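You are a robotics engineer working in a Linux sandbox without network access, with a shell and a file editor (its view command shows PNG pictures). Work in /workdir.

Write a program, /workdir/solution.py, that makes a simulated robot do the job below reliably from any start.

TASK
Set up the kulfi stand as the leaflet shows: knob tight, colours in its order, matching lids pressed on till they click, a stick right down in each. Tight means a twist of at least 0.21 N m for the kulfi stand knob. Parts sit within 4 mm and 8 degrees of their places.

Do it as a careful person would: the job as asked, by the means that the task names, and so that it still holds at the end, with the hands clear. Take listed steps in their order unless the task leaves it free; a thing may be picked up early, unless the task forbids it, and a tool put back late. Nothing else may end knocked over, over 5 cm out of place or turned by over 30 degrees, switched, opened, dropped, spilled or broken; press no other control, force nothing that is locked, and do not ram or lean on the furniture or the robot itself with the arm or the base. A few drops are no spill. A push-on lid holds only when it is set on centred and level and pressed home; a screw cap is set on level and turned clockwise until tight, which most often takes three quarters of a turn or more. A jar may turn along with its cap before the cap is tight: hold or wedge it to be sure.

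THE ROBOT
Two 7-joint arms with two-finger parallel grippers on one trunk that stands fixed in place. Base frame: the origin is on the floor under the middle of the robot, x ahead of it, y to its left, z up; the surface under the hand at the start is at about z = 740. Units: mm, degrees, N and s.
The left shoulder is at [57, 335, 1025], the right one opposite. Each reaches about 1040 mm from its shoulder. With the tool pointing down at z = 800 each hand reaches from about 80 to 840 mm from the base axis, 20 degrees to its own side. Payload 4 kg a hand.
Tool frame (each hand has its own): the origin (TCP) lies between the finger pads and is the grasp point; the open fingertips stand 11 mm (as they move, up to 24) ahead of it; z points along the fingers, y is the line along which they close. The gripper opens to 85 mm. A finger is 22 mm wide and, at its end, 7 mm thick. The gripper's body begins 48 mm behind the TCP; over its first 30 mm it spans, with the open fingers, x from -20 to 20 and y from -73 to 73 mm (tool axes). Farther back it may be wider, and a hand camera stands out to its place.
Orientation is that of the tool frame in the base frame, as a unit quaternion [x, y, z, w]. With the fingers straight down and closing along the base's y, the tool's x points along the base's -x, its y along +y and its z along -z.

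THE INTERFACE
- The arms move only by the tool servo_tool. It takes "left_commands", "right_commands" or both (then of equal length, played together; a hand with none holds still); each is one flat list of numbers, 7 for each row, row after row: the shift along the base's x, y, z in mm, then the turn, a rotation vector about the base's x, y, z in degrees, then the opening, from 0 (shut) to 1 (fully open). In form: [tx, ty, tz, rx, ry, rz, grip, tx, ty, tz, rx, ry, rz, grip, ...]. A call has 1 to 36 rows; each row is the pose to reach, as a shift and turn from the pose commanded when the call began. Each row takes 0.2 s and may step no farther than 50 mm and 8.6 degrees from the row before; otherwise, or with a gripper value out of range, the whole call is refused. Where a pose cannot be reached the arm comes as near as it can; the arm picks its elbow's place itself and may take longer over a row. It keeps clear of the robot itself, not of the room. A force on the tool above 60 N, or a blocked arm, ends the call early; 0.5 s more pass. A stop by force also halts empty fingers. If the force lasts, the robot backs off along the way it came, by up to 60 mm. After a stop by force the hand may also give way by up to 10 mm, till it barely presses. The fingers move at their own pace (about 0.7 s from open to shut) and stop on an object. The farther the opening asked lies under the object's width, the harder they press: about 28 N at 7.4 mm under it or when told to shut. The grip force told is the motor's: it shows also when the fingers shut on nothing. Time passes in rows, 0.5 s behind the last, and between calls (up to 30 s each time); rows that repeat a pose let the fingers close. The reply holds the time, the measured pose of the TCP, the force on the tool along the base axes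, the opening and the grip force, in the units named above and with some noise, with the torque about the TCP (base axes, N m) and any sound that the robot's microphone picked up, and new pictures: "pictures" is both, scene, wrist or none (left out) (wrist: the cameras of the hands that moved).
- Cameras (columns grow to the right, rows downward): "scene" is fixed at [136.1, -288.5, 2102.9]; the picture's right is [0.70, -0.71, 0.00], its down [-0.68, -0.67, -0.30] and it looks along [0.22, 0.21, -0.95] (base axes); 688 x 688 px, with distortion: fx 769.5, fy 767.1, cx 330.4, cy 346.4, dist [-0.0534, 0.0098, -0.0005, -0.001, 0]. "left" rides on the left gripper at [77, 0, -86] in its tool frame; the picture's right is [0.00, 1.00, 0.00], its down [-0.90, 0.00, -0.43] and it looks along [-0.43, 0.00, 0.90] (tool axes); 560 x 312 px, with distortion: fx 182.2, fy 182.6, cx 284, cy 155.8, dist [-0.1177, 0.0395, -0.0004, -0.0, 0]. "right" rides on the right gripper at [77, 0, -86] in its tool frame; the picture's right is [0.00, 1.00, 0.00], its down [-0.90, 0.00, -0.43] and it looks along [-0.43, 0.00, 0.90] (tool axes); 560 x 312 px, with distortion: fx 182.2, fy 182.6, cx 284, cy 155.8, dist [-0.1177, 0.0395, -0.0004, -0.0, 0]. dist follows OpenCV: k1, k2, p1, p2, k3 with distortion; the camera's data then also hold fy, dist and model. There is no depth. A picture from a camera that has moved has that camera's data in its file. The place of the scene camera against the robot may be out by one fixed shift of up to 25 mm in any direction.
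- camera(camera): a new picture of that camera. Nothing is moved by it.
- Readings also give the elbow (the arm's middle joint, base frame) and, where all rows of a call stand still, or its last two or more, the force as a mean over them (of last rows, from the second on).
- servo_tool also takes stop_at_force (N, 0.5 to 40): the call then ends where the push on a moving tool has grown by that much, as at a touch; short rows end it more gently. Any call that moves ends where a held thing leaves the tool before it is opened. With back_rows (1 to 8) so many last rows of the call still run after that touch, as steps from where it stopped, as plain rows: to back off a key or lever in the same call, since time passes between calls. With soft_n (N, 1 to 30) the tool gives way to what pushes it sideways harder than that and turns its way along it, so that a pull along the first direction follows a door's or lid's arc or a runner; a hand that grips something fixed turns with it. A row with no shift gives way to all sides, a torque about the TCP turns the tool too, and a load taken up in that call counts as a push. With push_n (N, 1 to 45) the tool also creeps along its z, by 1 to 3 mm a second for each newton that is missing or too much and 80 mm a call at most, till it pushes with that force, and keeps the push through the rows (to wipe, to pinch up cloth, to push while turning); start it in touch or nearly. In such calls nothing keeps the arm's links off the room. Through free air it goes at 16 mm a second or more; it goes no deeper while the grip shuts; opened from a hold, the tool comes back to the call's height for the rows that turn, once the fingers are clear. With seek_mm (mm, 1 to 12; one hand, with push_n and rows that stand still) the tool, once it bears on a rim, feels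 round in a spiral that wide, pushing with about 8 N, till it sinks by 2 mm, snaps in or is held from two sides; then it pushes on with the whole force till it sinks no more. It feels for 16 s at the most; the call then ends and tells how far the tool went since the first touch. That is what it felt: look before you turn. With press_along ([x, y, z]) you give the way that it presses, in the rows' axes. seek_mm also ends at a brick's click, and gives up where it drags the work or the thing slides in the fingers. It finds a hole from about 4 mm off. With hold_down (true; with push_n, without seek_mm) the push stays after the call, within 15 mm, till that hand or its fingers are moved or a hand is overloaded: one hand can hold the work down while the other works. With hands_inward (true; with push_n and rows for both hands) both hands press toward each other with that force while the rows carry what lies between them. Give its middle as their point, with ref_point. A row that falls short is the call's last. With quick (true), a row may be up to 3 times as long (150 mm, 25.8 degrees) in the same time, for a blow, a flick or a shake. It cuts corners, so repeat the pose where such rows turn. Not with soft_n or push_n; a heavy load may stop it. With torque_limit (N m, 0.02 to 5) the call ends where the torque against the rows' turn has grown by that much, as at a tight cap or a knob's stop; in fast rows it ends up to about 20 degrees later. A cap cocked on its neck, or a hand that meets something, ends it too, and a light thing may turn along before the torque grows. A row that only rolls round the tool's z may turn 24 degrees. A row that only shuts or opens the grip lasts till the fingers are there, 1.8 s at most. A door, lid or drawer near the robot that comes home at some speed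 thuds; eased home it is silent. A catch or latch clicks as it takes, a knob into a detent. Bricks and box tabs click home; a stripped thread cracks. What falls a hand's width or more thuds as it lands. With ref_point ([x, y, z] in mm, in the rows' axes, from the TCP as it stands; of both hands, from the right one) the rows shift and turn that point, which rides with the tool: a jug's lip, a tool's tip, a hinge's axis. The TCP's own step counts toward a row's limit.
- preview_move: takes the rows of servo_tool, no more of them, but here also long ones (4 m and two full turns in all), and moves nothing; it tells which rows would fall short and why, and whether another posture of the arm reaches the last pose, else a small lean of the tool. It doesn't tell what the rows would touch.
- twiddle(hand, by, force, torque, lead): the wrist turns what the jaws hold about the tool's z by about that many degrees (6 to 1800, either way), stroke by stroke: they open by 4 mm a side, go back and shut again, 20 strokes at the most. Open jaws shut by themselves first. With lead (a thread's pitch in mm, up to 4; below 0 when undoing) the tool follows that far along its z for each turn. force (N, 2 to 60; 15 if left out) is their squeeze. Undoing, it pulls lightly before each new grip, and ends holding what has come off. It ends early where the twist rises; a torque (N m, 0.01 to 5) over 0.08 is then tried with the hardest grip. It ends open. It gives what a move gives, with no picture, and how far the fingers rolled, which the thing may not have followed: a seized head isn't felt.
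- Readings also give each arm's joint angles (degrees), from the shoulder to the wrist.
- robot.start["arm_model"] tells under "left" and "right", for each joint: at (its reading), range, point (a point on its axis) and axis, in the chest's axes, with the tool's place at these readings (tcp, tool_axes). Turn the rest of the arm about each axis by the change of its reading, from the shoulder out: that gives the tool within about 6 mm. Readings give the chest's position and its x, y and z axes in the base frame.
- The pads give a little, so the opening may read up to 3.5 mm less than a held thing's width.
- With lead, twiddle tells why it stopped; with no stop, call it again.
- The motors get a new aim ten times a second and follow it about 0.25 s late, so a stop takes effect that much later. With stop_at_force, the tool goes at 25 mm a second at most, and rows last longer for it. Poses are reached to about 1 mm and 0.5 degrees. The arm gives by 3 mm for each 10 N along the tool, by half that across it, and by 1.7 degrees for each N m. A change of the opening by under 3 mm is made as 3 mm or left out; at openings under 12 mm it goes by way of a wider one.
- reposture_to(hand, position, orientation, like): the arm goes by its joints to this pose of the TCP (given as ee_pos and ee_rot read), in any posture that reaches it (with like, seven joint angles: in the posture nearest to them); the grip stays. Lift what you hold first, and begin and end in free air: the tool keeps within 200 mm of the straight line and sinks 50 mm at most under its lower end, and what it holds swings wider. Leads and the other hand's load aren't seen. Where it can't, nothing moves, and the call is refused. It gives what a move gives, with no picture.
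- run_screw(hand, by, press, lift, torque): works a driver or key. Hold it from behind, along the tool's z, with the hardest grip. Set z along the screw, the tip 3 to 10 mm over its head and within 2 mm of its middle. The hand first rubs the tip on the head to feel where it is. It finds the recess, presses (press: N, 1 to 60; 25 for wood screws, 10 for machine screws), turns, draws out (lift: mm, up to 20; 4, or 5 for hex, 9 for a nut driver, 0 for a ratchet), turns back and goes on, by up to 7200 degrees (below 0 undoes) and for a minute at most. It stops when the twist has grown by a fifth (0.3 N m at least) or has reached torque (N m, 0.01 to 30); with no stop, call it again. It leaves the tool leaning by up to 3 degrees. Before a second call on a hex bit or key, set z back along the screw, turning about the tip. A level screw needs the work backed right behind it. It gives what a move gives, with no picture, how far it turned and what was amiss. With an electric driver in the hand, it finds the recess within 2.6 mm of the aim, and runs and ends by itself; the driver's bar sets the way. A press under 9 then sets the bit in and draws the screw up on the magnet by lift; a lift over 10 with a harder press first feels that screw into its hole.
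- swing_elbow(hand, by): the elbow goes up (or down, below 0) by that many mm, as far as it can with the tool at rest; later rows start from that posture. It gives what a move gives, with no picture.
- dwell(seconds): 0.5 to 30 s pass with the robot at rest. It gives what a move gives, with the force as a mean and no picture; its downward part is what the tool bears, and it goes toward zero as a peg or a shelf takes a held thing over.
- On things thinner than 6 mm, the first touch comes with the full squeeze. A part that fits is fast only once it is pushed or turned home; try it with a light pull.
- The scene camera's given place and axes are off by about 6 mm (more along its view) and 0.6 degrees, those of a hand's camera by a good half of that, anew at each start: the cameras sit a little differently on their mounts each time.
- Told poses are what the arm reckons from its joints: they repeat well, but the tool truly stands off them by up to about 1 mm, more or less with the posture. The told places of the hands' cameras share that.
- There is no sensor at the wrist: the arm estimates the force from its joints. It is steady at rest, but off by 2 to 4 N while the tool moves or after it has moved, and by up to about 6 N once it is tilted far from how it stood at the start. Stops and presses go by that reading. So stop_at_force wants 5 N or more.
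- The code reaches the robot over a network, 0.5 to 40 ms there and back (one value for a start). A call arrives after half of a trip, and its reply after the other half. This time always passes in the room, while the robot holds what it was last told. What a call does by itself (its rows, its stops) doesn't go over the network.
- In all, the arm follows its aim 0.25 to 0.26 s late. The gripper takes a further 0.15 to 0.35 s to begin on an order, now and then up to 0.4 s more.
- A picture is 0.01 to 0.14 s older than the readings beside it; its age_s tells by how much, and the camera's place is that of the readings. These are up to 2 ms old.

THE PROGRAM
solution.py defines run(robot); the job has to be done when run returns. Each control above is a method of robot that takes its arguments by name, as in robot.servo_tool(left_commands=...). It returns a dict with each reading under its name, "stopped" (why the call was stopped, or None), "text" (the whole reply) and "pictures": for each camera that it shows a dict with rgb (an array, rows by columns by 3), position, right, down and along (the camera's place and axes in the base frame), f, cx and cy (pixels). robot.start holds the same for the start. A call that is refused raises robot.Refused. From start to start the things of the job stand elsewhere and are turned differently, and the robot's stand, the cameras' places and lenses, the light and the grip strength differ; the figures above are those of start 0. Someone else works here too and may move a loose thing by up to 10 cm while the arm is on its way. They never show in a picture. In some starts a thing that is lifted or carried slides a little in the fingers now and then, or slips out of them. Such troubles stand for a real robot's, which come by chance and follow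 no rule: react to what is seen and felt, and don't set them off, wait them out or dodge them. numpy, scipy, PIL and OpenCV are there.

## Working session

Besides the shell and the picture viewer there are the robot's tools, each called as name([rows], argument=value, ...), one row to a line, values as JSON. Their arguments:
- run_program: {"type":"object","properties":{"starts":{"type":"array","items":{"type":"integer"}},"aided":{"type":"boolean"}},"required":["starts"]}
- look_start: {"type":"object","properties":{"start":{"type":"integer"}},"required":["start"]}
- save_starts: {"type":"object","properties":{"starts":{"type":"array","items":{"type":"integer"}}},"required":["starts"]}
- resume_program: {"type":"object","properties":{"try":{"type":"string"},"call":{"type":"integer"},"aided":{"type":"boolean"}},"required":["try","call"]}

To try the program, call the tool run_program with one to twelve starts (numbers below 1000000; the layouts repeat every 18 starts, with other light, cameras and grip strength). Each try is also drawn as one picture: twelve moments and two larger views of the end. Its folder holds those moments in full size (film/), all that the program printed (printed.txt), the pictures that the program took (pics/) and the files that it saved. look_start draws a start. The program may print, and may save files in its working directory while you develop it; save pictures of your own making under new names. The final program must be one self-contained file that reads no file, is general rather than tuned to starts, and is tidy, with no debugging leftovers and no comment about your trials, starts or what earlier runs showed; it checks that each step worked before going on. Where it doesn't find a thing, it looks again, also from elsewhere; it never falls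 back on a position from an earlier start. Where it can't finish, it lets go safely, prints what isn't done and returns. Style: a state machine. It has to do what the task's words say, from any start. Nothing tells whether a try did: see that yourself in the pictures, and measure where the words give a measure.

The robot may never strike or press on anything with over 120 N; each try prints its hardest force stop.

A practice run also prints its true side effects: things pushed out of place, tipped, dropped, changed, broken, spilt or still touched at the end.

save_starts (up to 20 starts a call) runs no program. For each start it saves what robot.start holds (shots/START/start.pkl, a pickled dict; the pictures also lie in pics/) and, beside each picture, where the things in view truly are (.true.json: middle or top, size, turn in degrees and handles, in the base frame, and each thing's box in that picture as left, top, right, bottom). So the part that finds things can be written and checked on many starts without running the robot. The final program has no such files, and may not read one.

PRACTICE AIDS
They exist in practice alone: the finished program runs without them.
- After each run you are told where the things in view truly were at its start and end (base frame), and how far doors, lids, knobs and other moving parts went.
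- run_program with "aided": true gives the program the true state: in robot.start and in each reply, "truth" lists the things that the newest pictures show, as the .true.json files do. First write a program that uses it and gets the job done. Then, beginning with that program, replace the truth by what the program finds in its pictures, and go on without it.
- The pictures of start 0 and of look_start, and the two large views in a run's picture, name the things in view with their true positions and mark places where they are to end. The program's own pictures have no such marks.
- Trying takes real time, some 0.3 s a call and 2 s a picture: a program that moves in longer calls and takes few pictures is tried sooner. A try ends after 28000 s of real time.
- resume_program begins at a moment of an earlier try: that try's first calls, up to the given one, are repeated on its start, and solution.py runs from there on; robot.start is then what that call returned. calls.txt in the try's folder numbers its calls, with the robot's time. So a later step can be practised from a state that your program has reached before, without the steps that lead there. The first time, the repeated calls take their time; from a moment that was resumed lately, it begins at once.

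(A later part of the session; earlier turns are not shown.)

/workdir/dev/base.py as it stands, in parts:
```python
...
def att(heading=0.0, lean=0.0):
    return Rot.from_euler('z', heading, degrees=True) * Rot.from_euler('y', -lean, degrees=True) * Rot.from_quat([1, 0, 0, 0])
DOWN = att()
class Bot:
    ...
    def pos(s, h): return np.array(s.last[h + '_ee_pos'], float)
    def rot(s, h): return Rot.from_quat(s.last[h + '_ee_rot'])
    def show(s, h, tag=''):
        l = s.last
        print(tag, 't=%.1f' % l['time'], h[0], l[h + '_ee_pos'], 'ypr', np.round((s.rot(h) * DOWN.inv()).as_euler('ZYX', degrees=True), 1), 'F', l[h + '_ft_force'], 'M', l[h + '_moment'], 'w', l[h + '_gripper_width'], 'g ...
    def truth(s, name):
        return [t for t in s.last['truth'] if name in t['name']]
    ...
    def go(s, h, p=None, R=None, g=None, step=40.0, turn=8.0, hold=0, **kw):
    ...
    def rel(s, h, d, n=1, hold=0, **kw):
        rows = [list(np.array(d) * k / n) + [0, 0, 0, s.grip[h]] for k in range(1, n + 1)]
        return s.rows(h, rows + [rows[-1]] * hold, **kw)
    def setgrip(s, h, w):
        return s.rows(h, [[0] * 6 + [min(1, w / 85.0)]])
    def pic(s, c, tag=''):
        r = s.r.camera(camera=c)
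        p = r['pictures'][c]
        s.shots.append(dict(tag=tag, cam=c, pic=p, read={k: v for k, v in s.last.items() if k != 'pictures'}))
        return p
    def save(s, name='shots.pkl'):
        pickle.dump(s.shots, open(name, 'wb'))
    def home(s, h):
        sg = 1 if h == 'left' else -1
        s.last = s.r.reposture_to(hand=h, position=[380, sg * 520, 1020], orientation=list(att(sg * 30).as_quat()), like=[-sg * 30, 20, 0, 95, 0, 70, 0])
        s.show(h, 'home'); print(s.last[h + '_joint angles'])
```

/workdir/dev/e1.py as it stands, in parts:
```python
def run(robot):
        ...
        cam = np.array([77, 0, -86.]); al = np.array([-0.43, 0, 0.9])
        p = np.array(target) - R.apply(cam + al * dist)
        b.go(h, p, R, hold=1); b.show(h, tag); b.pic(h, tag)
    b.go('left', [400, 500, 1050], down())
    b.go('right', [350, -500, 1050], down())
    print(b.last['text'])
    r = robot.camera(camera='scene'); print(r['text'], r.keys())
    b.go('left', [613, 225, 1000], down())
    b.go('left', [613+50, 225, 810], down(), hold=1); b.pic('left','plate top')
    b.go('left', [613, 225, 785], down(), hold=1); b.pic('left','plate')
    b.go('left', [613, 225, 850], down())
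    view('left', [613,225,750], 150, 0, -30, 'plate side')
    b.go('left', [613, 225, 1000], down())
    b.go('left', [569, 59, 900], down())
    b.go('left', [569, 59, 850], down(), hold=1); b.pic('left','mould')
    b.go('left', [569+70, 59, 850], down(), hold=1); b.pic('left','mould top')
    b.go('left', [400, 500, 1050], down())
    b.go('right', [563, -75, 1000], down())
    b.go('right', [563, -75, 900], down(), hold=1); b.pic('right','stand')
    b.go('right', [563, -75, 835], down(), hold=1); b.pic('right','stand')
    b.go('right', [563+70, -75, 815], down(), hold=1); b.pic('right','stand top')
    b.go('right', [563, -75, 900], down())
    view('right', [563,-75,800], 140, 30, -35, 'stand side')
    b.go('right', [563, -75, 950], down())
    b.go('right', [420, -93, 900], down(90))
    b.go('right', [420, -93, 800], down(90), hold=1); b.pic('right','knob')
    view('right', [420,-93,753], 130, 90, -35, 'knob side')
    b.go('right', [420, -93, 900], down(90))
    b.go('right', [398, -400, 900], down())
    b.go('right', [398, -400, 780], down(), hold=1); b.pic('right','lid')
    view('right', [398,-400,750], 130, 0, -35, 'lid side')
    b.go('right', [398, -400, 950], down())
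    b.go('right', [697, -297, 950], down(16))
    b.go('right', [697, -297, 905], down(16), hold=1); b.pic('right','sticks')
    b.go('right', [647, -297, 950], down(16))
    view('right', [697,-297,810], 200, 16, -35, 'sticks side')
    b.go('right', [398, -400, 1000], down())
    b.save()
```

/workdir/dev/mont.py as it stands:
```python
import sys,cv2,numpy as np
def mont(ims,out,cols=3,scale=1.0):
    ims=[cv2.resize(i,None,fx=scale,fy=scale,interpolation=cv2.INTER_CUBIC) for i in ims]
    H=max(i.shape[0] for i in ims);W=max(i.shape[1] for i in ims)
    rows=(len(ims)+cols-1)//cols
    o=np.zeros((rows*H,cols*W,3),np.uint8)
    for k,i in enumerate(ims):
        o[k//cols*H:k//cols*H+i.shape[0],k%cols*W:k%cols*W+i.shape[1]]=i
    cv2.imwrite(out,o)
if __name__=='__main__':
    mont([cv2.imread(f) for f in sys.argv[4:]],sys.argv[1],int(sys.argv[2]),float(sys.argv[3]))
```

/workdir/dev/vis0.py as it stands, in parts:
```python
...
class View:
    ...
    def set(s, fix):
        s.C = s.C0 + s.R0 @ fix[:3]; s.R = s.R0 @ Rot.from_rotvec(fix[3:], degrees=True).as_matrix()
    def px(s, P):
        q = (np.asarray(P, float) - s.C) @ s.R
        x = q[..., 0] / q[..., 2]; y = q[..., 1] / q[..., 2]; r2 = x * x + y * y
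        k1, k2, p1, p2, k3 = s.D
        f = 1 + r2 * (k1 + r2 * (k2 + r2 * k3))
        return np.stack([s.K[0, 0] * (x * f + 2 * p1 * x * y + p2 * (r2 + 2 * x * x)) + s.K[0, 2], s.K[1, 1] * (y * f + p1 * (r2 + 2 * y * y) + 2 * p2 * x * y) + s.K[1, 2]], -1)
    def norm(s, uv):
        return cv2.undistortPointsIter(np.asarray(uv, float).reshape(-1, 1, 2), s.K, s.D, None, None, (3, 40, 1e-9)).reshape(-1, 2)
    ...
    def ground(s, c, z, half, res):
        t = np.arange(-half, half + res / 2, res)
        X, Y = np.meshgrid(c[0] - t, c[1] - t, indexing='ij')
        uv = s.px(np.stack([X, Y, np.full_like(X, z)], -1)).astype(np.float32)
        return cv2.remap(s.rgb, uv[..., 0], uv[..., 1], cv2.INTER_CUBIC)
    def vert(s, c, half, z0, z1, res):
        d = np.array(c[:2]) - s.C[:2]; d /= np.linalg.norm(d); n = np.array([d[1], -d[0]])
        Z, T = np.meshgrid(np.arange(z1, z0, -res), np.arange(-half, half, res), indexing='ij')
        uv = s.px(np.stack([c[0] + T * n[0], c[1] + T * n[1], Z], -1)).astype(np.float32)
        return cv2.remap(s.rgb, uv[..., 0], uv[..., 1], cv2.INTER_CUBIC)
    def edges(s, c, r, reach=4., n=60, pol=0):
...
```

run_program(starts=[6])

```text
start 6: the program ran to its end; ended at 92 s after 62 calls; force stops 0; side effects: none; picture: runs/004_start6/film.png
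truly, at the start (base frame, mm): kulfi stand middle [563.0, -75.0, 780.0], turned -94.0 degrees; holed kulfi plate middle [613.0, 225.0, 748.0], turned -136.0 degrees; filled kulfi mould middle [355.0, -76.0, 782.0], turned -96.0 degrees; kulfi stick middle [675.0, -220.0, 813.0], turned -74.0 degrees; filled kulfi mould middle [398.0, 149.0, 782.0], turned 69.0 degrees; kulfi stick middle [688.0, -258.0, 813.0], turned -74.0 degrees; filled kulfi mould middle [378.0, 235.0, 782.0], turned -11.0 degrees; kulfi stick middle [697.0, -297.0, 813.0], turned -74.0 degrees; filled kulfi mould middle [444.0, 217.0, 782.0], turned -90.0 degrees; kulfi stick middle [709.0, -335.0, 813.0], turned -74.0 degrees; filled kulfi mould middle [415.0, 51.0, 782.0], turned -109.0 degrees; kulfi stick middle [720.0, -374.0, 813.0], turned -74.0 degrees; filled kulfi mould middle [569.0, 59.0, 782.0], turned -89.0 degrees; kulfi stick middle [729.0, -412.0, 813.0], turned -74.0 degrees; kulfi stand knob middle [420.0, -93.0, 753.0], turned -143.0 degrees; kulfi mould lid middle [398.0, -400.0, 749.0], turned 105.0 degrees
truly, at the end (base frame, mm): kulfi stand middle [563.0, -75.0, 780.0], turned -94.0 degrees; holed kulfi plate middle [613.0, 225.0, 748.0], turned -136.0 degrees; filled kulfi mould middle [355.0, -76.0, 782.0], turned -96.0 degrees; kulfi stick middle [675.0, -220.0, 813.0], turned -74.0 degrees; filled kulfi mould middle [398.0, 149.0, 782.0], turned 69.0 degrees; kulfi stick middle [688.0, -258.0, 813.0], turned -74.0 degrees; filled kulfi mould middle [378.0, 235.0, 782.0], turned -11.0 degrees; kulfi stick middle [697.0, -297.0, 813.0], turned -74.0 degrees; filled kulfi mould middle [444.0, 217.0, 782.0], turned -90.0 degrees; kulfi stick middle [709.0,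 -335.0, 813.0], turned -74.0 degrees; filled kulfi mould middle [415.0, 51.0, 782.0], turned -109.0 degrees; kulfi stick middle [720.0, -374.0, 813.0], turned -74.0 degrees; filled kulfi mould middle [569.0, 59.0, 782.0], turned -89.0 degrees; kulfi stick middle [729.0, -412.0, 813.0], turned -74.0 degrees; kulfi stand knob middle [420.0, -93.0, 753.0], turned -143.0 degrees; kulfi mould lid middle [398.0, -400.0, 749.0], turned 105.0 degrees
14, -0.07] w 85.2 gf 0.0 stop None {}
[29.8, 43.1, 5.5, 75.8, -4.1, 61.2, -3.8]
stand t=60.7 r [524.2, -42.6, 870.3] ypr [-39.6  -0.    0.3] F [0.8, -0.1, -1.3] M [0.04, 0.15, -0.04] w 85.2 gf 0.0 stop None {}
[43.0, 41.7, 20.2, 80.8, -15.5, 60.0, -59.6]
stand t=63.1 r [563.6, -75.3, 869.8] ypr [-1.003e+02  1.000e-01 -1.000e-01] F [0.9, 0.0, -1.5] M [-0.24, 0.25, 0.0] w 85.2 gf 0.1 stop None {}
[45.4, 46.7, 36.0, 76.4, -28.1, 65.8, -106.9]
stand t=67.0 r [563.0, -75.1, 850.3] ypr [19.9  0.  -0.2] F [0.3, 1.3, 0.1] M [-0.26, 0.06, 0.18] w 85.2 gf 0.1 stop None {}
[29.4, 44.6, 4.7, 76.9, -3.7, 58.6, -4.1]
stand t=69.4 r [554.1, -124.1, 870.1] ypr [80.2 -0.1  0.1] F [0.8, 1.3, -0.4] M [-0.08, 0.29, -0.06] w 85.2 gf 0.1 stop None {}
[16.6, 40.5, -10.2, 82.2, 7.7, 58.0, 51.6]
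stand t=71.8 r [563.5, -75.2, 870.4] ypr [ 1.398e+02  1.000e-01 -0.000e+00] F [0.0, -0.3, -0.8] M [0.03, 0.1, -0.03] w 85.2 gf 0.1 stop None {}
[13.5, 46.1, -25.3, 74.9, 20.2, 63.2, 98.7]
stand t=75.7 r [516.0, -91.9, 899.4] ypr [ 19.9 -25.1   0. ] F [-0.9, 1.5, -0.7] M [-0.08, -0.31, -0.04] w 85.2 gf 0.0 stop None {}
[39.5, 23.9, 12.8, 113.5, -4.7, 18.2, -4.9]
lid t=78.3 r [397.3, -399.8, 900.7] ypr [ 0.3 -0.2  0.3] F [0.1, 0.6, -0.2] M [-0.05, 0.17, -0.03] w 85.2 gf 0.1 stop None {}
[4.1, 16.5, 20.2, 118.3, -8.3, 46.3, 21.4]
lid t=79.6 r [397.7, -400.0, 789.4] ypr [-0.2  0.3 -0.2] F [-0.2, 2.1, 0.1] M [-0.22, -0.06, 0.05] w 85.2 gf 0.1 stop None {}
[-1.4, 31.3, 13.9, 125.0, -16.1, 25.7, 27.7]
lid t=82.8 r [398.9, -400.0, 790.2] ypr [-90.1   0.    0.2] F [0.2, -0.9, -0.4] M [0.06, 0.29, -0.05] w 85.2 gf 0.1 stop None {}
[16.2, 35.1, 38.8, 125.9, -42.2, 32.5, -35.5]
lid t=89.0 r [398.1, -400.2, 789.9] ypr [90.3  0.  -0.2] F [0.5, 0.7, -1.1] M [0.01, 0.26, 0.04] w 85.2 gf 0.2 stop None {}
[32.8, 97.3, 117.5, 126.5, -79.2, 116.4, -175.3]
sticks t=90.5 r [396.9, -401.0, 792.0] ypr [89.4 -0.6 -0.4] F [0.3, 1.4, -0.3] M [-0.16, 0.26, 0.06] w 85.2 gf 0.1 stop None {'right hand out of reach, approached as far as the arm can': 'row 1 (row 1: joint 6, 7 at its end (1 is at the shoulder); short by 34.0 mm and 7.0 degrees)'}
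[31.9, 97.4, 118.2, 126.8, -79.0, 117.5, -175.1]
sticks t=91.2 r [397.0, -401.0, 792.9] ypr [89.4 -0.6 -0.4] F [1.2, 0.3, -0.8] M [-0.02, 0.4, -0.02] w 85.2 gf 0.1 stop None {'right hand out of reach, approached as far as the arm can': 'row 1 (row 1: joint 6, 7 at its end (1 is at the shoulder); short by 33.0 mm and 7.0 degrees)'}
[32.0, 97.3, 118.3, 126.7, -78.8, 117.5, -175.1]
```

```bash
cd /workdir; head -30 runs/004_start6/printed.txt; python3 dev/mont.py v/a.png 3 1.2 $(ls runs/004_start6/pics/*_left.png | tail -13) runs/004_start6/pics/00[1-9]_right.png;  python3 dev/mont.py v/b.png 3 1.2 $(ls runs/004_start6/pics/*_right.png | tail -14|head -12); ls runs/004_start6/pics/*scene.png
```

```text
home t=7.8 l [380.0, 519.6, 1020.3] ypr [29.8  0.2  0.2] F [0.3, 0.6, -1.6] M [-0.08, 0.06, 0.02] w 85.2 gf 0.0 stop None {}
[-36.6, 11.0, -7.1, 99.3, 1.5, 70.1, -0.6]
home t=15.6 r [380.0, -519.9, 1020.0] ypr [-30.3   0.3   0.1] F [0.9, 1.0, -0.6] M [-0.14, 0.44, 0.02] w 85.2 gf 0.0 stop None {}
[-7.0, 11.0, 29.0, 100.3, -5.7, 70.3, 7.3]
plate t=18.5 l [612.1, 224.4, 949.4] ypr [ 0.1 -0.2 -0.1] F [-1.4, -0.9, -2.4] M [0.08, -0.31, -0.01] w 85.2 gf 0.2 stop None {}
[1.1, 39.9, -18.7, 68.8, 12.4, 72.9, -19.3]
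plate t=19.7 l [612.7, 225.3, 869.9] ypr [ 0.1  0.  -0.1] F [-0.7, 1.5, -1.9] M [-0.34, -0.02, -0.03] w 85.2 gf 0.1 stop None {}
[1.4, 44.6, -17.2, 75.4, 13.5, 61.9, -20.5]
plate t=22.0 l [588.2, 268.0, 870.9] ypr [-59.9  -0.    0.2] F [0.4, 0.5, 0.0] M [-0.23, -0.05, -0.01] w 85.2 gf 0.1 stop None {}
[-11.9, 44.0, -33.2, 82.6, 25.9, 60.9, 33.5]
plate t=24.4 l [613.6, 225.2, 869.4] ypr [-120.1    0.     0. ] F [0.8, 1.2, 0.3] M [-0.19, 0.1, 0.05] w 85.2 gf 0.0 stop None {}
[-12.0, 52.0, -46.7, 74.6, 37.8, 69.0, 83.5]
plate t=28.4 l [612.8, 224.9, 799.7] ypr [ 0.2 -0.   0.1] F [-0.9, 1.2, -0.5] M [-0.15, -0.22, 0.04] w 85.2 gf 0.1 stop None {}
[1.8, 50.1, -16.6, 79.0, 16.0, 53.3, -22.6]
plate t=30.7 l [587.9, 181.7, 870.5] ypr [59.7 -0.1 -0.2] F [-0.2, 1.0, -0.6] M [-0.18, -0.02, -0.03] w 85.2 gf 0.0 stop None {}
[14.9, 41.3, -1.2, 79.6, 0.9, 58.9, -76.0]
plate t=33.1 l [613.5, 224.7, 869.7] ypr [1.201e+02 2.000e-01 1.000e-01] F [-0.1, 0.7, -2.4] M [-0.15, -0.03, 0.05] w 85.2 gf 0.1 stop None {}
[17.8, 43.4, 13.4, 76.2, -10.6, 61.6, -123.0]
plate t=37.0 l [562.9, 225.2, 900.7] ypr [  0. -25.   0.] F [0.7, 0.2, -1.6] M [-0.08, 0.01, 0.02] w 85.2 gf 0.1 stop None {}
[9.8, 24.3, -7.6, 112.4, 27.7, 21.5, -40.0]
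plate t=38.8 l [612.8, 225.3, 999.7] ypr [-0.2 -0.1  0. ] F [-0.6, 0.9, -0.2] M [-0.18, -0.05, 0.06] w 85.2 gf 0.1 stop None {}
[5.8, 37.3, -9.6, 62.6, 5.9, 80.4, -14.3]
stand t=41.5 l [563.1, -75.2, 899.8] ypr [-39.8   0.2  -0.1] F [-1.4, 0.5, 0.1] M [-0.12, -0.34, -0.03] w 85.2 gf 0.0 stop None {}
[33.0, 54.9, -16.1, 47.7, 13.3, 79.1, -5.3]
stand t=42.7 l [563.2, -74.9, 850.1] ypr [-39.8   0.    0. ] F [0.4, -0.5, 0.1] M [0.02, -0.14, 0.05] w 85.2 gf 0.1 stop None {}
[32.8, 57.0, -15.6, 52.6, 13.7, 71.9, -6.0]
stand t=45.0 l [562.5, -75.0, 899.9] ypr [-100.2    0.     0. ] F [-0.3, 1.0, -0.5] M [-0.19, 0.04, 0.04] w 85.2 gf 0.0 stop None {}
[29.3, 56.2, -27.6, 47.9, 23.0, 80.1, 50.6]
stand t=49.2 l [563.1, -75.4, 900.4] ypr [30.  -0.1 -0.3] F [0.4, 1.0, 1.2] M [-0.21, 0.09, -0.01] w 85.2 gf 0.1 stop None {}
[37.8, 53.5, -2.6, 48.7, 2.2, 77.6, -69.8]
runs/004_start6/pics/000_scene.png
runs/004_start6/pics/005_scene.png
```

View /workdir/v/a.png

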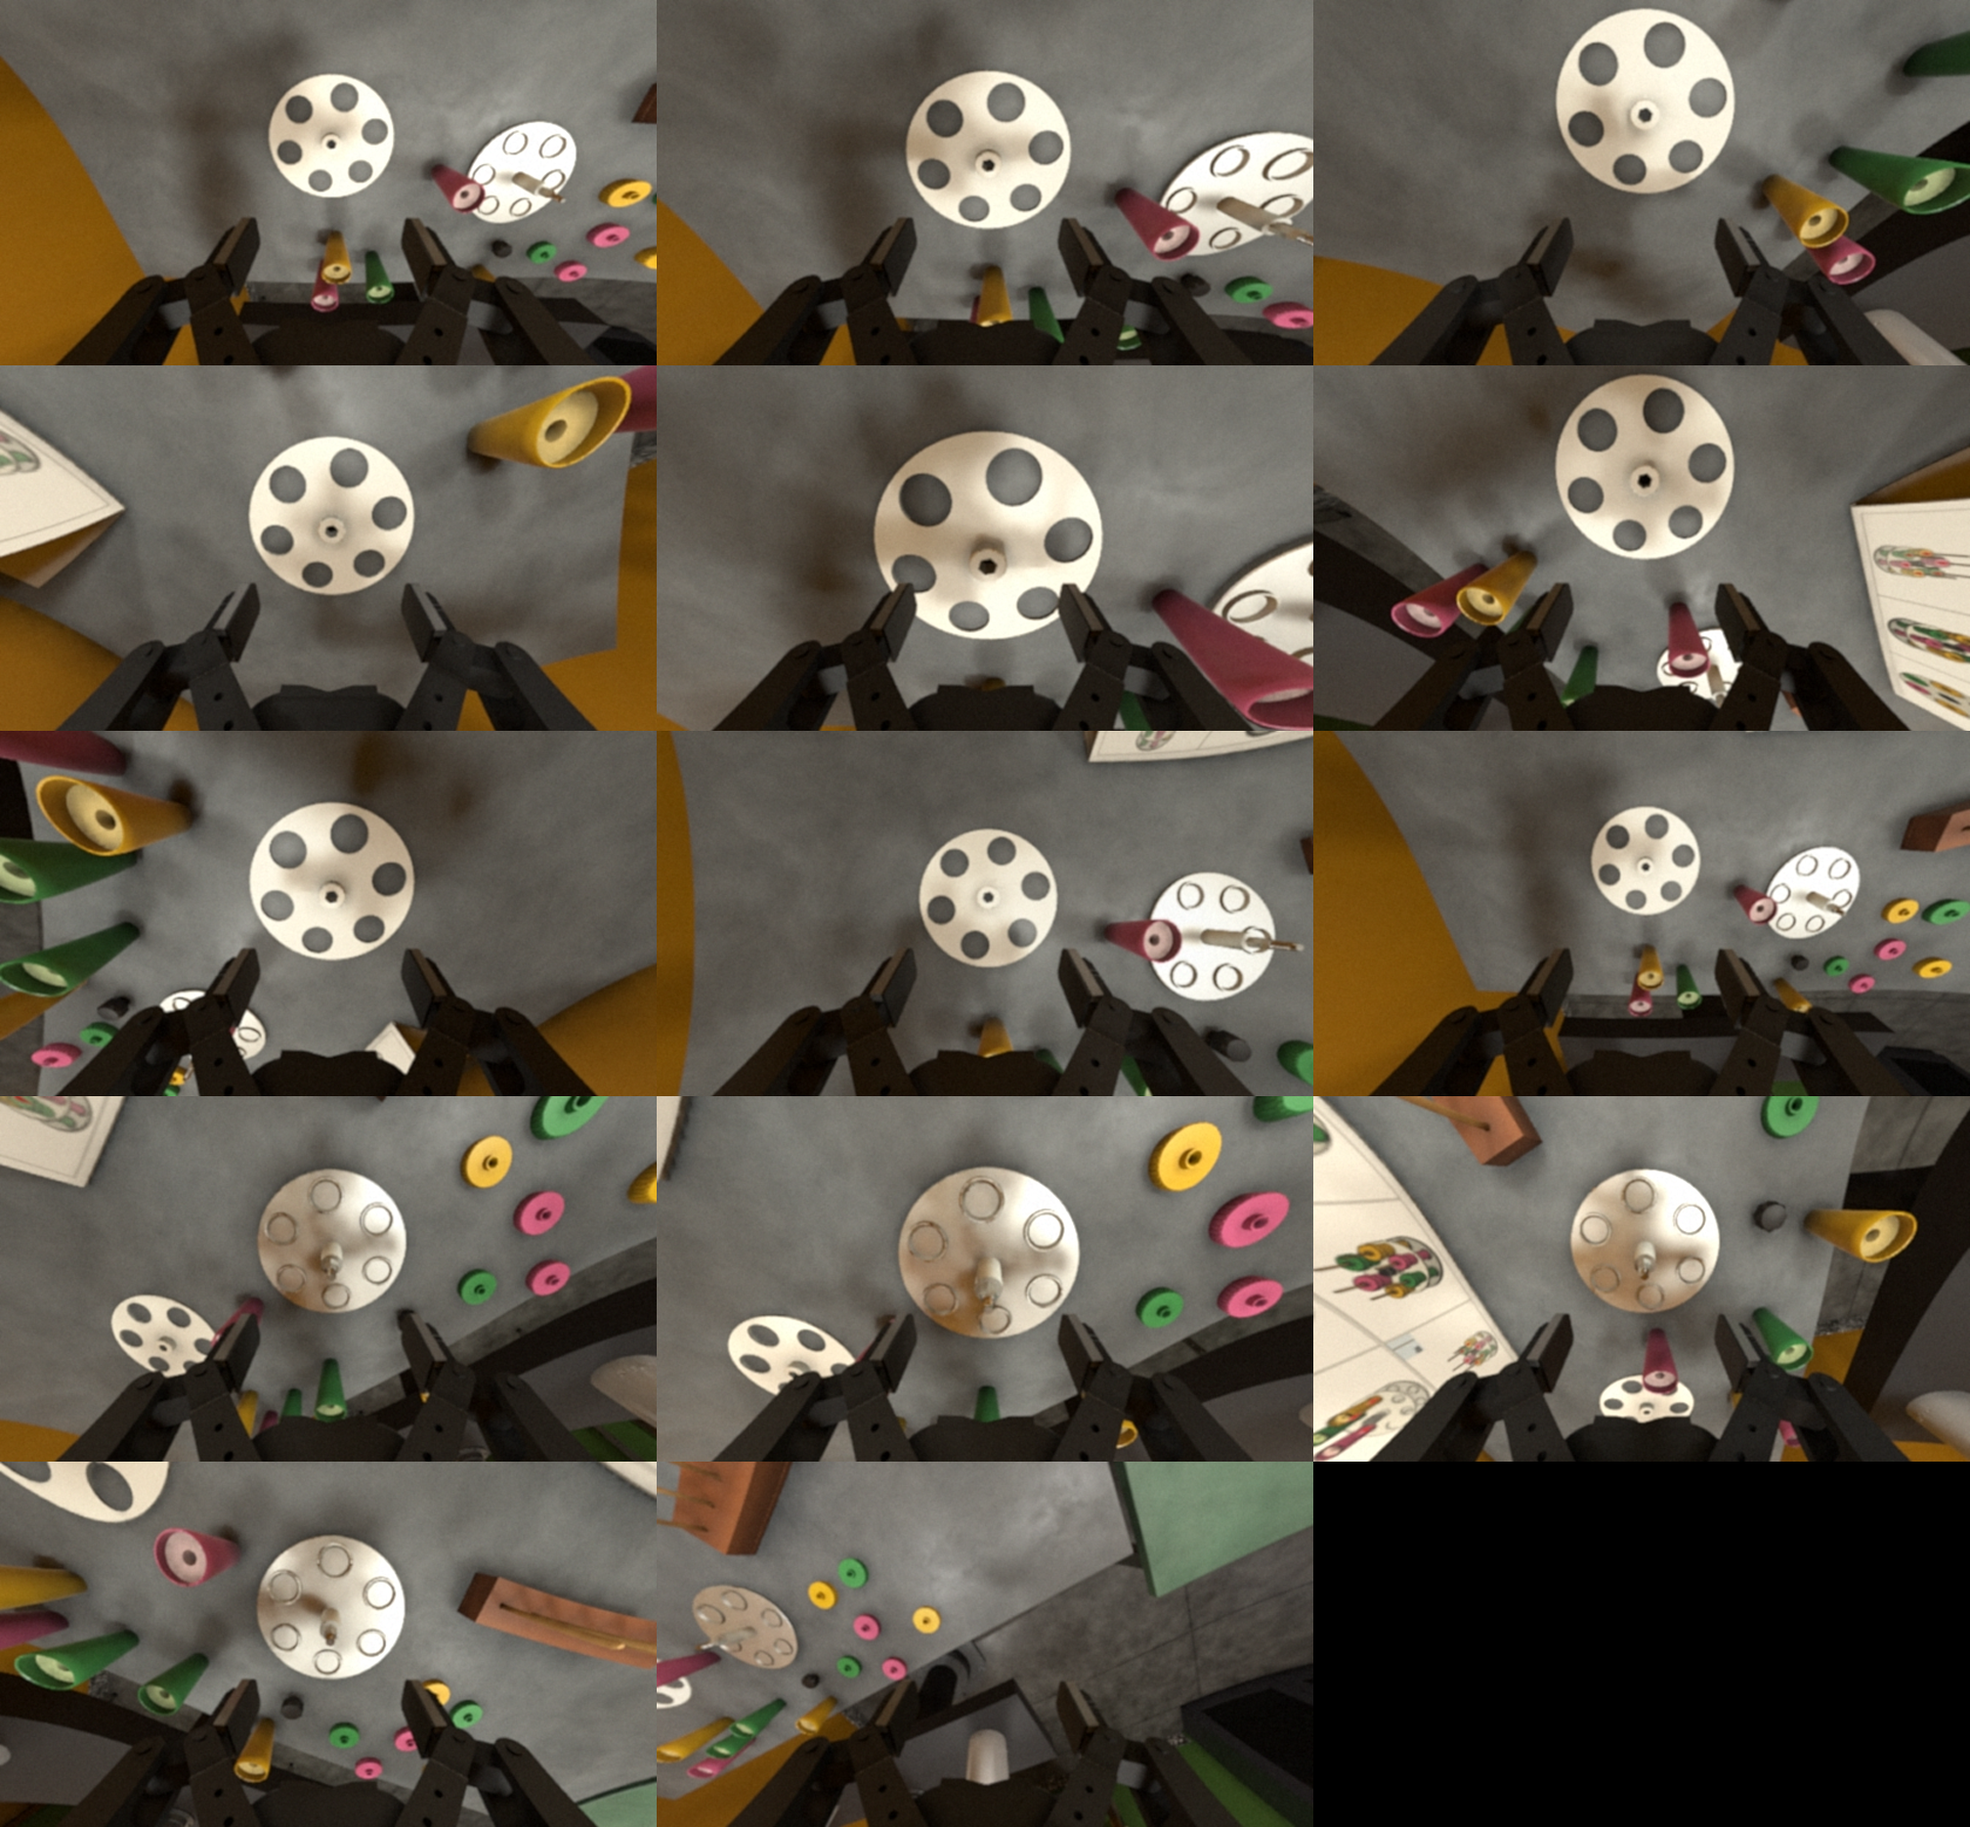

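```bash
cd /workdir/dev; cat > cal1.py <<'EOF'
from vis0 import *
np.set_printoptions(precision=2,suppress=True,linewidth=200)
S=pickle.load(open('../runs/004_start6/shots.pkl','rb'))
V=[View(s['pic']) for s in S if s['tag']=='plate']
def circles(x):
    c=np.array([x[6],x[7],x[8]]); out=[(c,x[10],-1)]
    for k in range(6):
        a=np.radians(x[9]+60*k); out.append((c+x[11]*np.array([np.cos(a),np.sin(a),0]),x[12],1))
    return out
best=max(((sum(-V[1].g[int(p[1]),int(p[0])].sum() for p in V[1].px(np.array([c for c,_,_ in circles([0]*6+[613,225,743,a,88,62,17])[1:]])+d)),a) for a in range(0,60,2) for d in [0]))
x=np.array([0]*6+[613,225,743,-136+30 if abs((best[1]+106+30)%60-30)<15 else -136,88,62,17.5],float); print(best,x)
for it in range(4):
    data=[]
    for v in V:
        v.set(x[:6])
        for i,(c,r,pol) in enumerate(circles(x)):
            e=v.edges(c,r,reach=[7,4,3,3][it],n=120 if i==0 else 40,pol=pol)
            if len(e): data.append((v,i,np.c_[v.norm(e),np.ones(len(e))]))
    def res(x):
        cs=circles(x); o=[]
        for v in V: v.set(x[:6])
        for v,i,n in data:
            c,r,_=cs[i]; d=n@v.R.T; t=(c[2]-v.C[2])/d[:,2]; p=v.C+d*t[:,None]
            o.append((np.linalg.norm(p-c,axis=1)-r)*182/t)
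        return np.concatenate(o)
    r=least_squares(res,x,loss='cauchy',f_scale=.3); x=r.x; print(x,np.median(abs(r.fun)))
fix=x[:6].copy()
for v in V:
    dd=[d for d in data if d[0] is v]; v.set(fix)
    def res(y):
        xx=x.copy(); xx[6:10]=y; cs=circles(xx); o=[]
        for _,i,n in dd:
            c,r,_=cs[i]; d=n@v.R.T; t=(c[2]-v.C[2])/d[:,2]; p=v.C+d*t[:,None]
            o.append((np.linalg.norm(p-c,axis=1)-r)*182/t)
        return np.concatenate(o)
    r=least_squares(res,x[6:10],loss='cauchy',f_scale=.3); print(r.x,np.median(abs(r.fun)))
np.save('fixL6.npy',fix)
EOF
python3 cal1.py
```

```text
(np.float32(-1815.0), 32) [   0.     0.     0.     0.     0.     0.   613.   225.   743.  -136.    88.    62.    17.5]
[   0.59    0.14   -4.14   -0.15    0.38   -0.26  612.71  226.14  745.03 -135.55   87.9    62.05   18.31] 0.11687040883778012
[   0.66    0.16   -4.16   -0.15    0.36   -0.26  612.71  226.14  745.03 -135.55   87.91   62.04   18.31] 0.11592989979837764
[   0.66    0.16   -4.16   -0.15    0.36   -0.26  612.71  226.14  745.03 -135.55   87.91   62.04   18.31] 0.11580525803374166
[   0.66    0.16   -4.16   -0.15    0.36   -0.26  612.71  226.14  745.03 -135.55   87.91   62.04   18.31] 0.11580459441408851
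[ 612.74  226.08  744.95 -135.57] 0.09466433320145182
[ 612.88  226.29  745.13 -135.55] 0.06771665752408396
[ 612.7   226.2   744.84 -135.56] 0.10339075204913861
[ 612.41  226.13  745.07 -135.56] 0.0983436935843355
[ 612.78  226.11  745.2  -135.56] 0.13083920116205047
[ 612.63  226.04  744.86 -135.55] 0.08430734729950509
[ 612.88  225.93  744.85 -135.53] 0.09239367514356311
[ 612.69  226.27  745.19 -135.52] 0.08705754638130137
[ 612.85  226.19  745.01 -135.55] 0.0964159599653408
```

```bash
cd /workdir/dev; cat > m1.py <<'EOF'
from vis0 import *
from mont import mont
np.set_printoptions(precision=2,suppress=True,linewidth=200)
S=pickle.load(open('../runs/004_start6/shots.pkl','rb')); S3=pickle.load(open('../runs/003_start6/shots.pkl','rb'))
fixL=np.load('fixL6.npy')
for h in ('left','right'):
  V=[View(s['pic']) for s in S if s['tag']=='stand' and s['cam']==h]
  x=np.array((list(fixL) if h=='left' else [0]*6)+[563,-75,746,88])
  for it in range(4):
    data=[]
    for v in V:
        v.set(x[:6]); e=v.edges(x[6:9],x[9],reach=[7,4,3,3][it],n=120,pol=-1); data.append((v,np.c_[v.norm(e),np.ones(len(e))]))
    def res(x):
        o=[]
        for v,n in data:
            v.set(x[:6]); d=n@v.R.T; t=(x[8]-v.C[2])/d[:,2]; p=v.C+d*t[:,None]
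            o.append((np.linalg.norm(p-x[6:9],axis=1)-x[9])*182/t)
        if h=='left': o.append((x[:6]-fixL)*100)
        return np.concatenate(o)
    r=least_squares(res,x,loss='soft_l1',f_scale=.3); x=r.x
  print(h,x,np.median(abs(r.fun)))
fixR=x[:6]; np.save('fixR6.npy',fixR)
def grid(im,z1,res,half):
    im=im[:,:,::-1].copy()
    for z in range(740,int(z1),10):
        y=int((z1-z)/res); cv2.line(im,(0,y),(12,y),(0,255,0),1); cv2.putText(im,str(z),(14,y+4),0,.4,(0,255,0),1)
    for t in range(-20,21,5):
        xx=int((t+half)/res); cv2.line(im,(xx,0),(xx,10 if t%10 else 20),(0,255,0),1)
    return im
ims=[]
f=lambda s:View(s['pic'],fixL if s['cam']=='left' else fixR)
T={s['tag']:s for s in S3}
ims.append(grid(f(T['knob side']).vert(x[6:8],30,735,835,.125),835,.125,30))
ims.append(grid(f(T['stand side']).vert(x[6:8],30,735,835,.125),835,.125,30))
ims.append(grid(f(T['knob side']).vert([420,-93],30,735,835,.125),835,.125,30))
ims.append(grid(f(T['stand side']).vert([569,59],30,735,835,.125),835,.125,30))
ims.append(grid(f(T['plate side']).vert([612.7,226.1],30,735,835,.125),835,.125,30))
ims.append(grid(f(T['lid side']).vert([398,-400],30,735,835,.125),835,.125,30))
ims.append(grid(f(T['knob side']).vert([415,51],30,735,835,.125),835,.125,30))
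ims.append(grid(f(T['sticks side']).vert([697,-297],30,735,835,.125),835,.125,30))
mont(ims,'../v/a.png',4)
def g2(im,half,res):
    im=im[:,:,::-1].copy(); c=int(half/res)
    for r in range(5,int(half),5):
        for a in range(0,360,30): cv2.circle(im,(int(c+r/res*np.cos(np.radians(a))),int(c+r/res*np.sin(np.radians(a)))),1,(0,255,0),-1)
    return im
ims=[g2(f(T['plate top']).ground([612.7,226.1],757,30,.125),30,.125),g2(f(T['stand top']).ground(x[6:8],805,30,.125),30,.125),
g2(f(T['stand top']).ground(x[6:8]+62*np.array([np.cos(np.radians(-94)),np.sin(np.radians(-94))]),750,30,.125),30,.125),g2(f(T['mould top']).ground([569,60],826,30,.125),30,.125),
g2(f(T['knob']).ground([401,-193],758,30,.125),30,.125),g2(f(T['knob']).ground([420,-93],766,30,.125),30,.125),g2(f(T['mould']).ground([569,60],826,30,.125),30,.125),g2(f(T['lid']).ground([398,-400],751,30,.125),30,.125)]
mont(ims,'../v/b.png',4)
EOF
python3 m1.py
```

```text
left [  0.66   0.16  -4.16  -0.15   0.36  -0.26 561.64 -73.89 748.8   87.61] 0.11557014181901229
right [  0.53  -1.95  -7.26  -0.17   0.31  -0.03 561.7  -73.96 747.43  87.61] 0.11079603956859338
```

View /workdir/v/a.png

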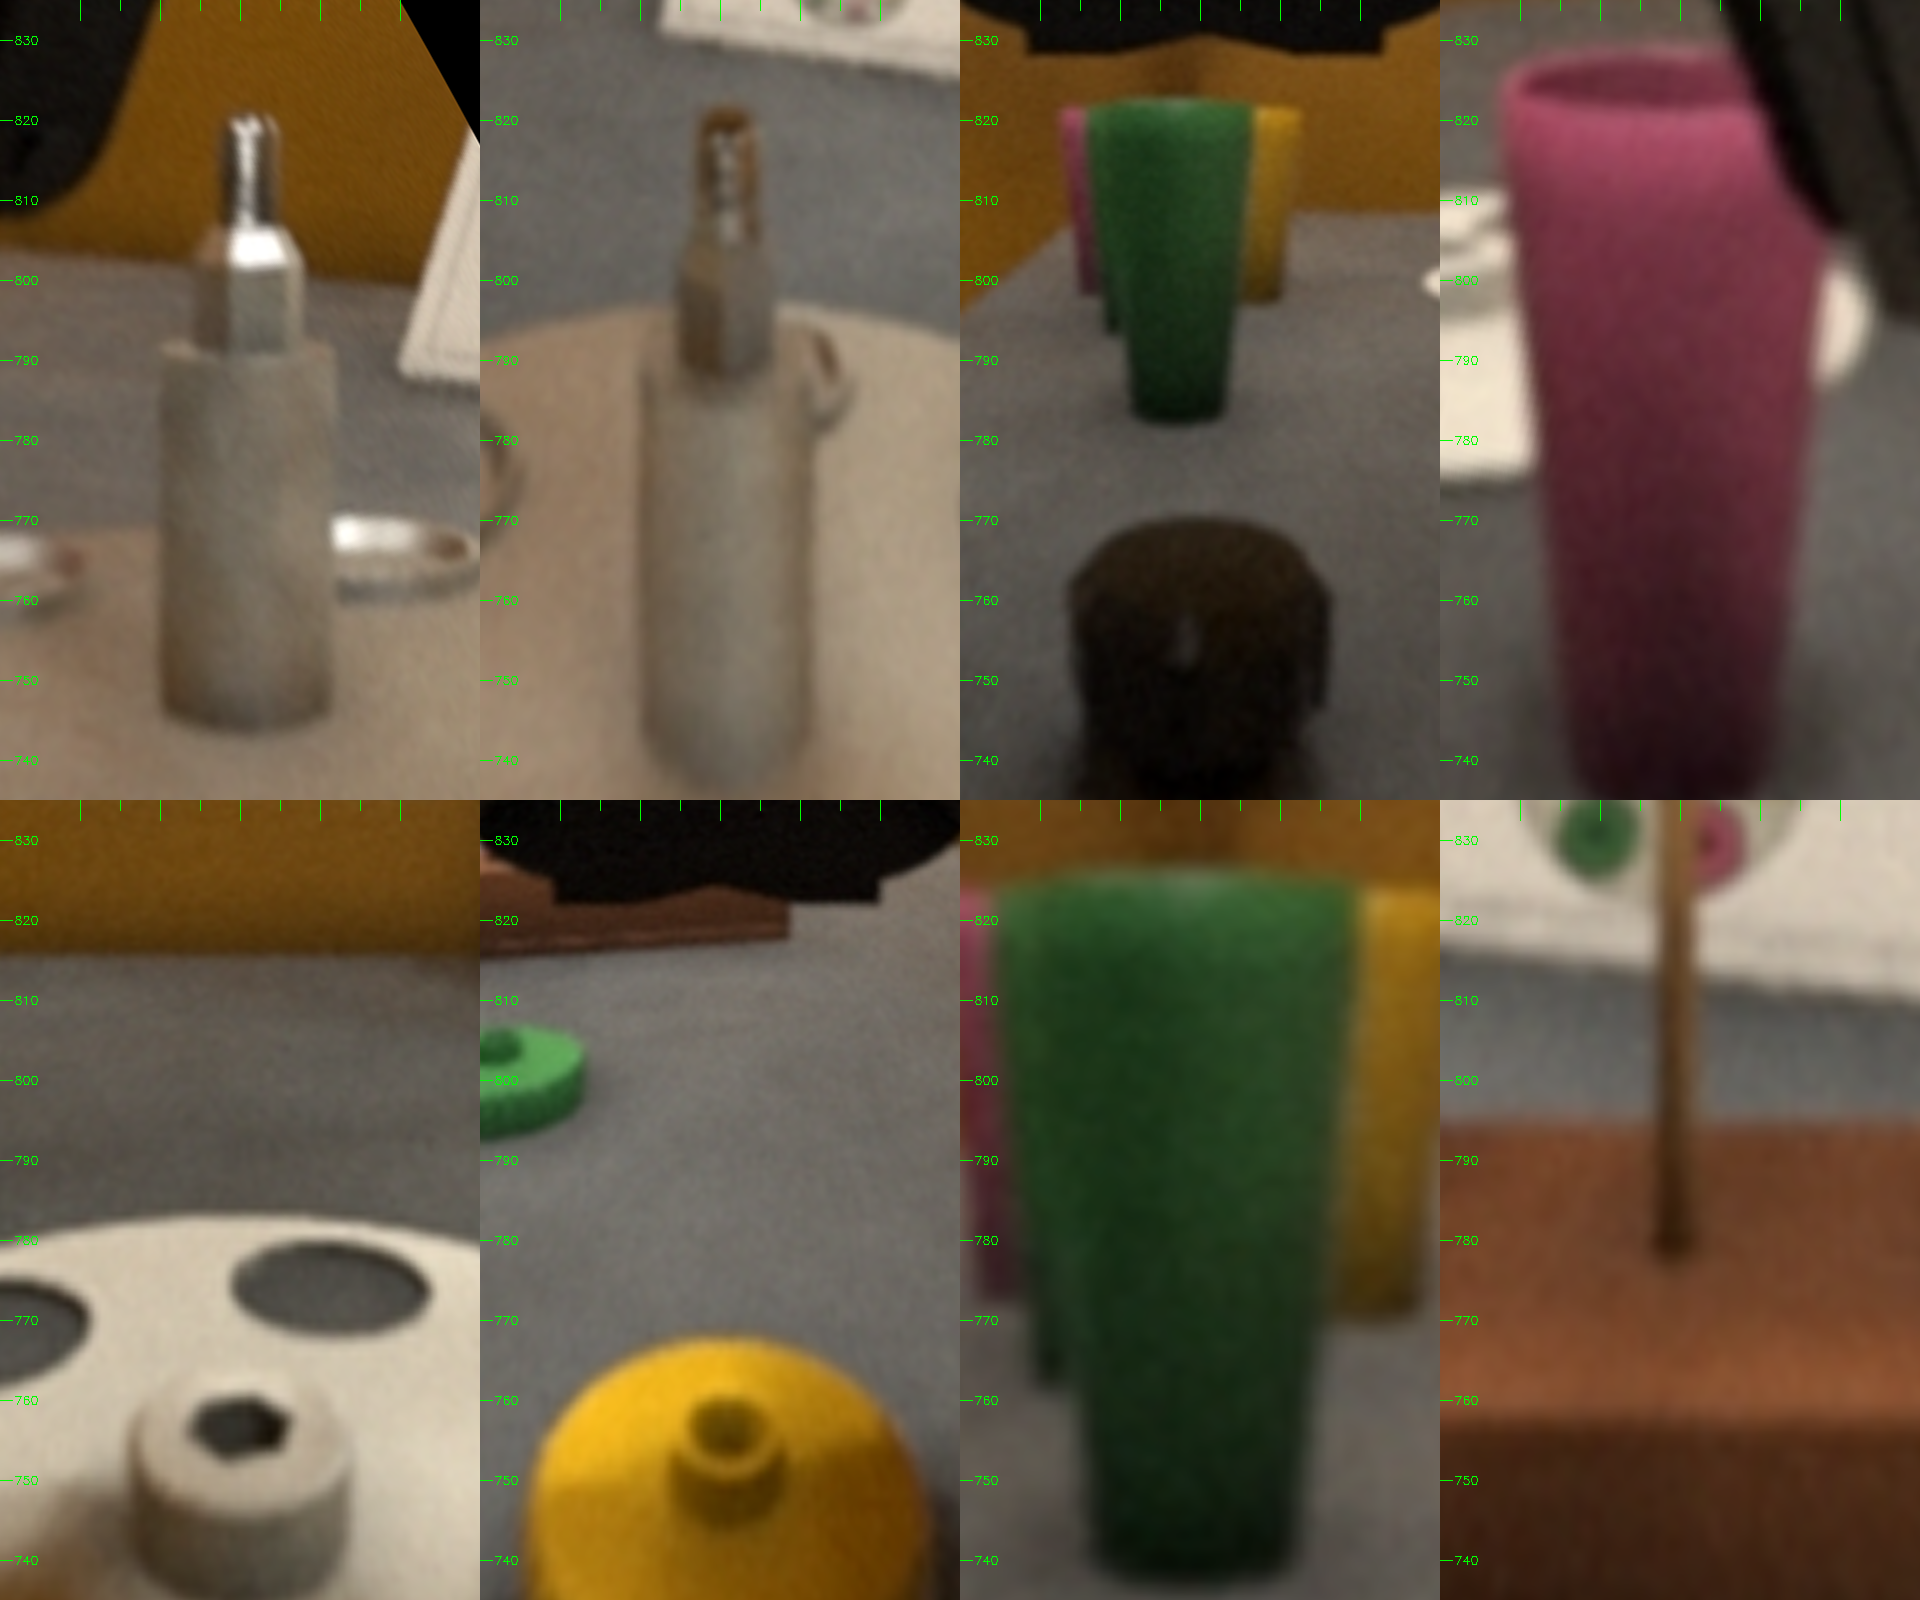

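View /workdir/v/b.png

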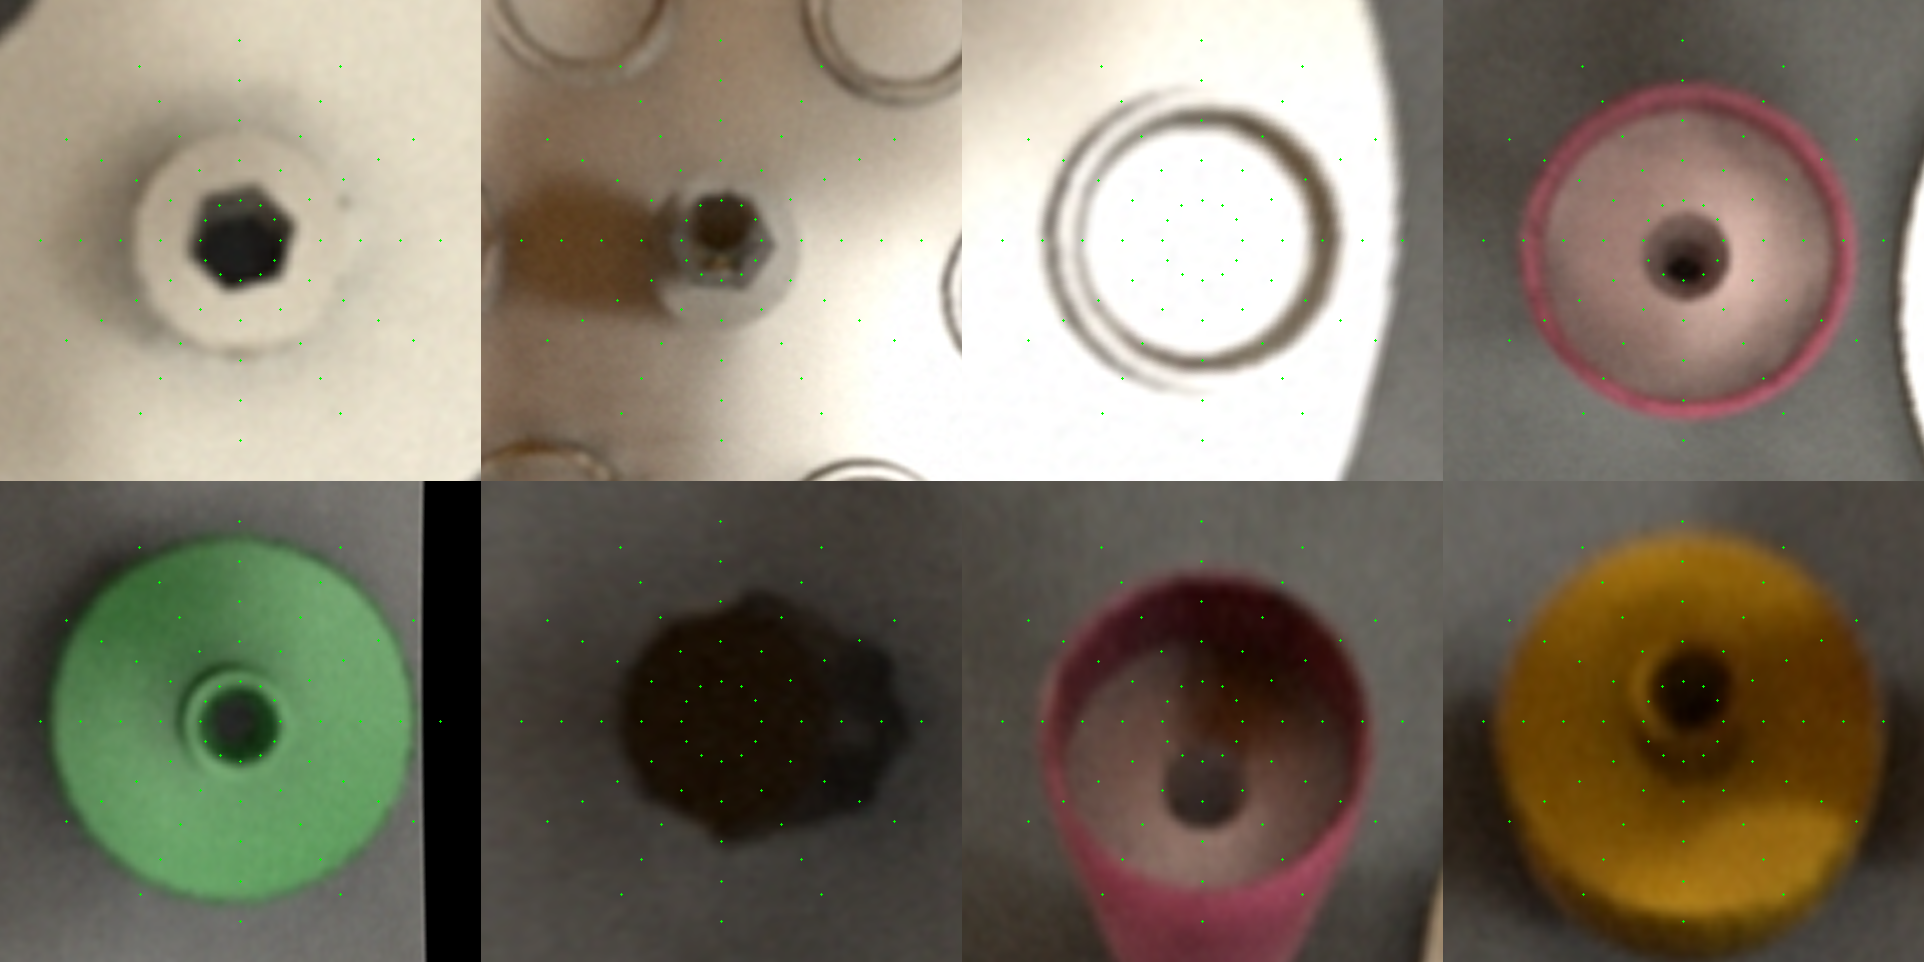

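```bash
cd /workdir/dev; cat >> base.py <<'EOF'
    def hl(s, h):
        y, p, _ = (s.rot(h) * DOWN.inv()).as_euler('ZYX', degrees=True)
        return y, -p
    def to(s, h, p, hd=None, lean=0, g=None, fine=False, **kw):
        y, l = s.hl(h)
        hd = y if hd is None else hd
        if abs(hd - y) > 150:
            s.go(h, (s.pos(h) + p) / 2, att((y + hd) / 2, (l + lean) / 2), g)
        s.go(h, p, att(hd, lean), g, **kw)
        for _ in range(3 if fine else 0):
            if np.linalg.norm(s.pos(h) - p) < .3 and (s.rot(h) * att(hd, lean).inv()).magnitude() < .004: break
            s.go(h, p, att(hd, lean), g)
EOF
cat > e3.py <<'EOF'
def run(robot):
    b = Bot(robot)
    b.home('left'); b.home('right')
    P = [612.7, 226.1]; S = [561.65, -73.9]
    h = 'left'
    b.to(h, P + [880], 0, g=55/85)
    b.to(h, P + [772], 0, fine=True); b.show(h, 'at plate')
    b.setgrip(h, 0); b.show(h, 'grip'); b.pic(h, 'plate held')
    b.to(h, P + [900], 0); b.show(h, 'lift'); b.pic(h, 'plate held')
    hd = -94 + 135.55 - 60
    b.to(h, S + [900], hd); b.pic(h, 'plate over')
    b.to(h, S + [858], hd, fine=True); b.show(h, 'over'); b.pic(h, 'plate over')
    b.rel(h, [0, 0, -40], n=8, stop_at_force=8); b.show(h, 'down'); b.pic(h, 'plate on')
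    print(b.truth('plate'), b.truth('stand'))
    b.setgrip(h, 50); b.show(h, 'open')
    b.to(h, S + [900], hd); b.pic(h, 'plate done'); b.pic('scene')
    print(b.truth('plate'), b.truth('stand'))
    b.to(h, [380, 520, 1020], 30)
    h = 'right'; K = [419, -92.5]
    b.to(h, K + [900], 30, g=50/85); b.pic(h, 'knob')
    b.to(h, K + [800], 30); b.pic(h, 'knob')
    b.to(h, K + [774], 30, fine=True); b.pic(h, 'knob')
    b.setgrip(h, 0); b.show(h, 'grip'); b.pic(h, 'knob held')
    b.to(h, K + [900], 30); b.show(h, 'lift'); b.pic(h, 'knob held')
    b.to(h, S + [900], 30); b.pic(h, 'knob over')
    b.to(h, S + [862], 30, fine=True); b.show(h, 'over'); b.pic(h, 'knob over')
    print(b.truth('knob'), b.truth('stand'))
    b.rel(h, [0, 0, -24], n=8, stop_at_force=6); b.show(h, 'down'); b.pic(h, 'knob on')
    print(b.truth('knob'), b.truth('stand'))
    for i in range(4):
        b.last = robot.twiddle(hand=h, by=720, force=20, torque=0.3, lead=1.25); b.show(h, 'twiddle'); b.pic(h, 'knob on')
        print(b.truth('knob'), b.truth('stand'))
    b.to(h, S + [900]); b.pic(h, 'knob done')
    b.save()
EOF
cat base.py e3.py > ../solution.py
```

```text
(no output)
```

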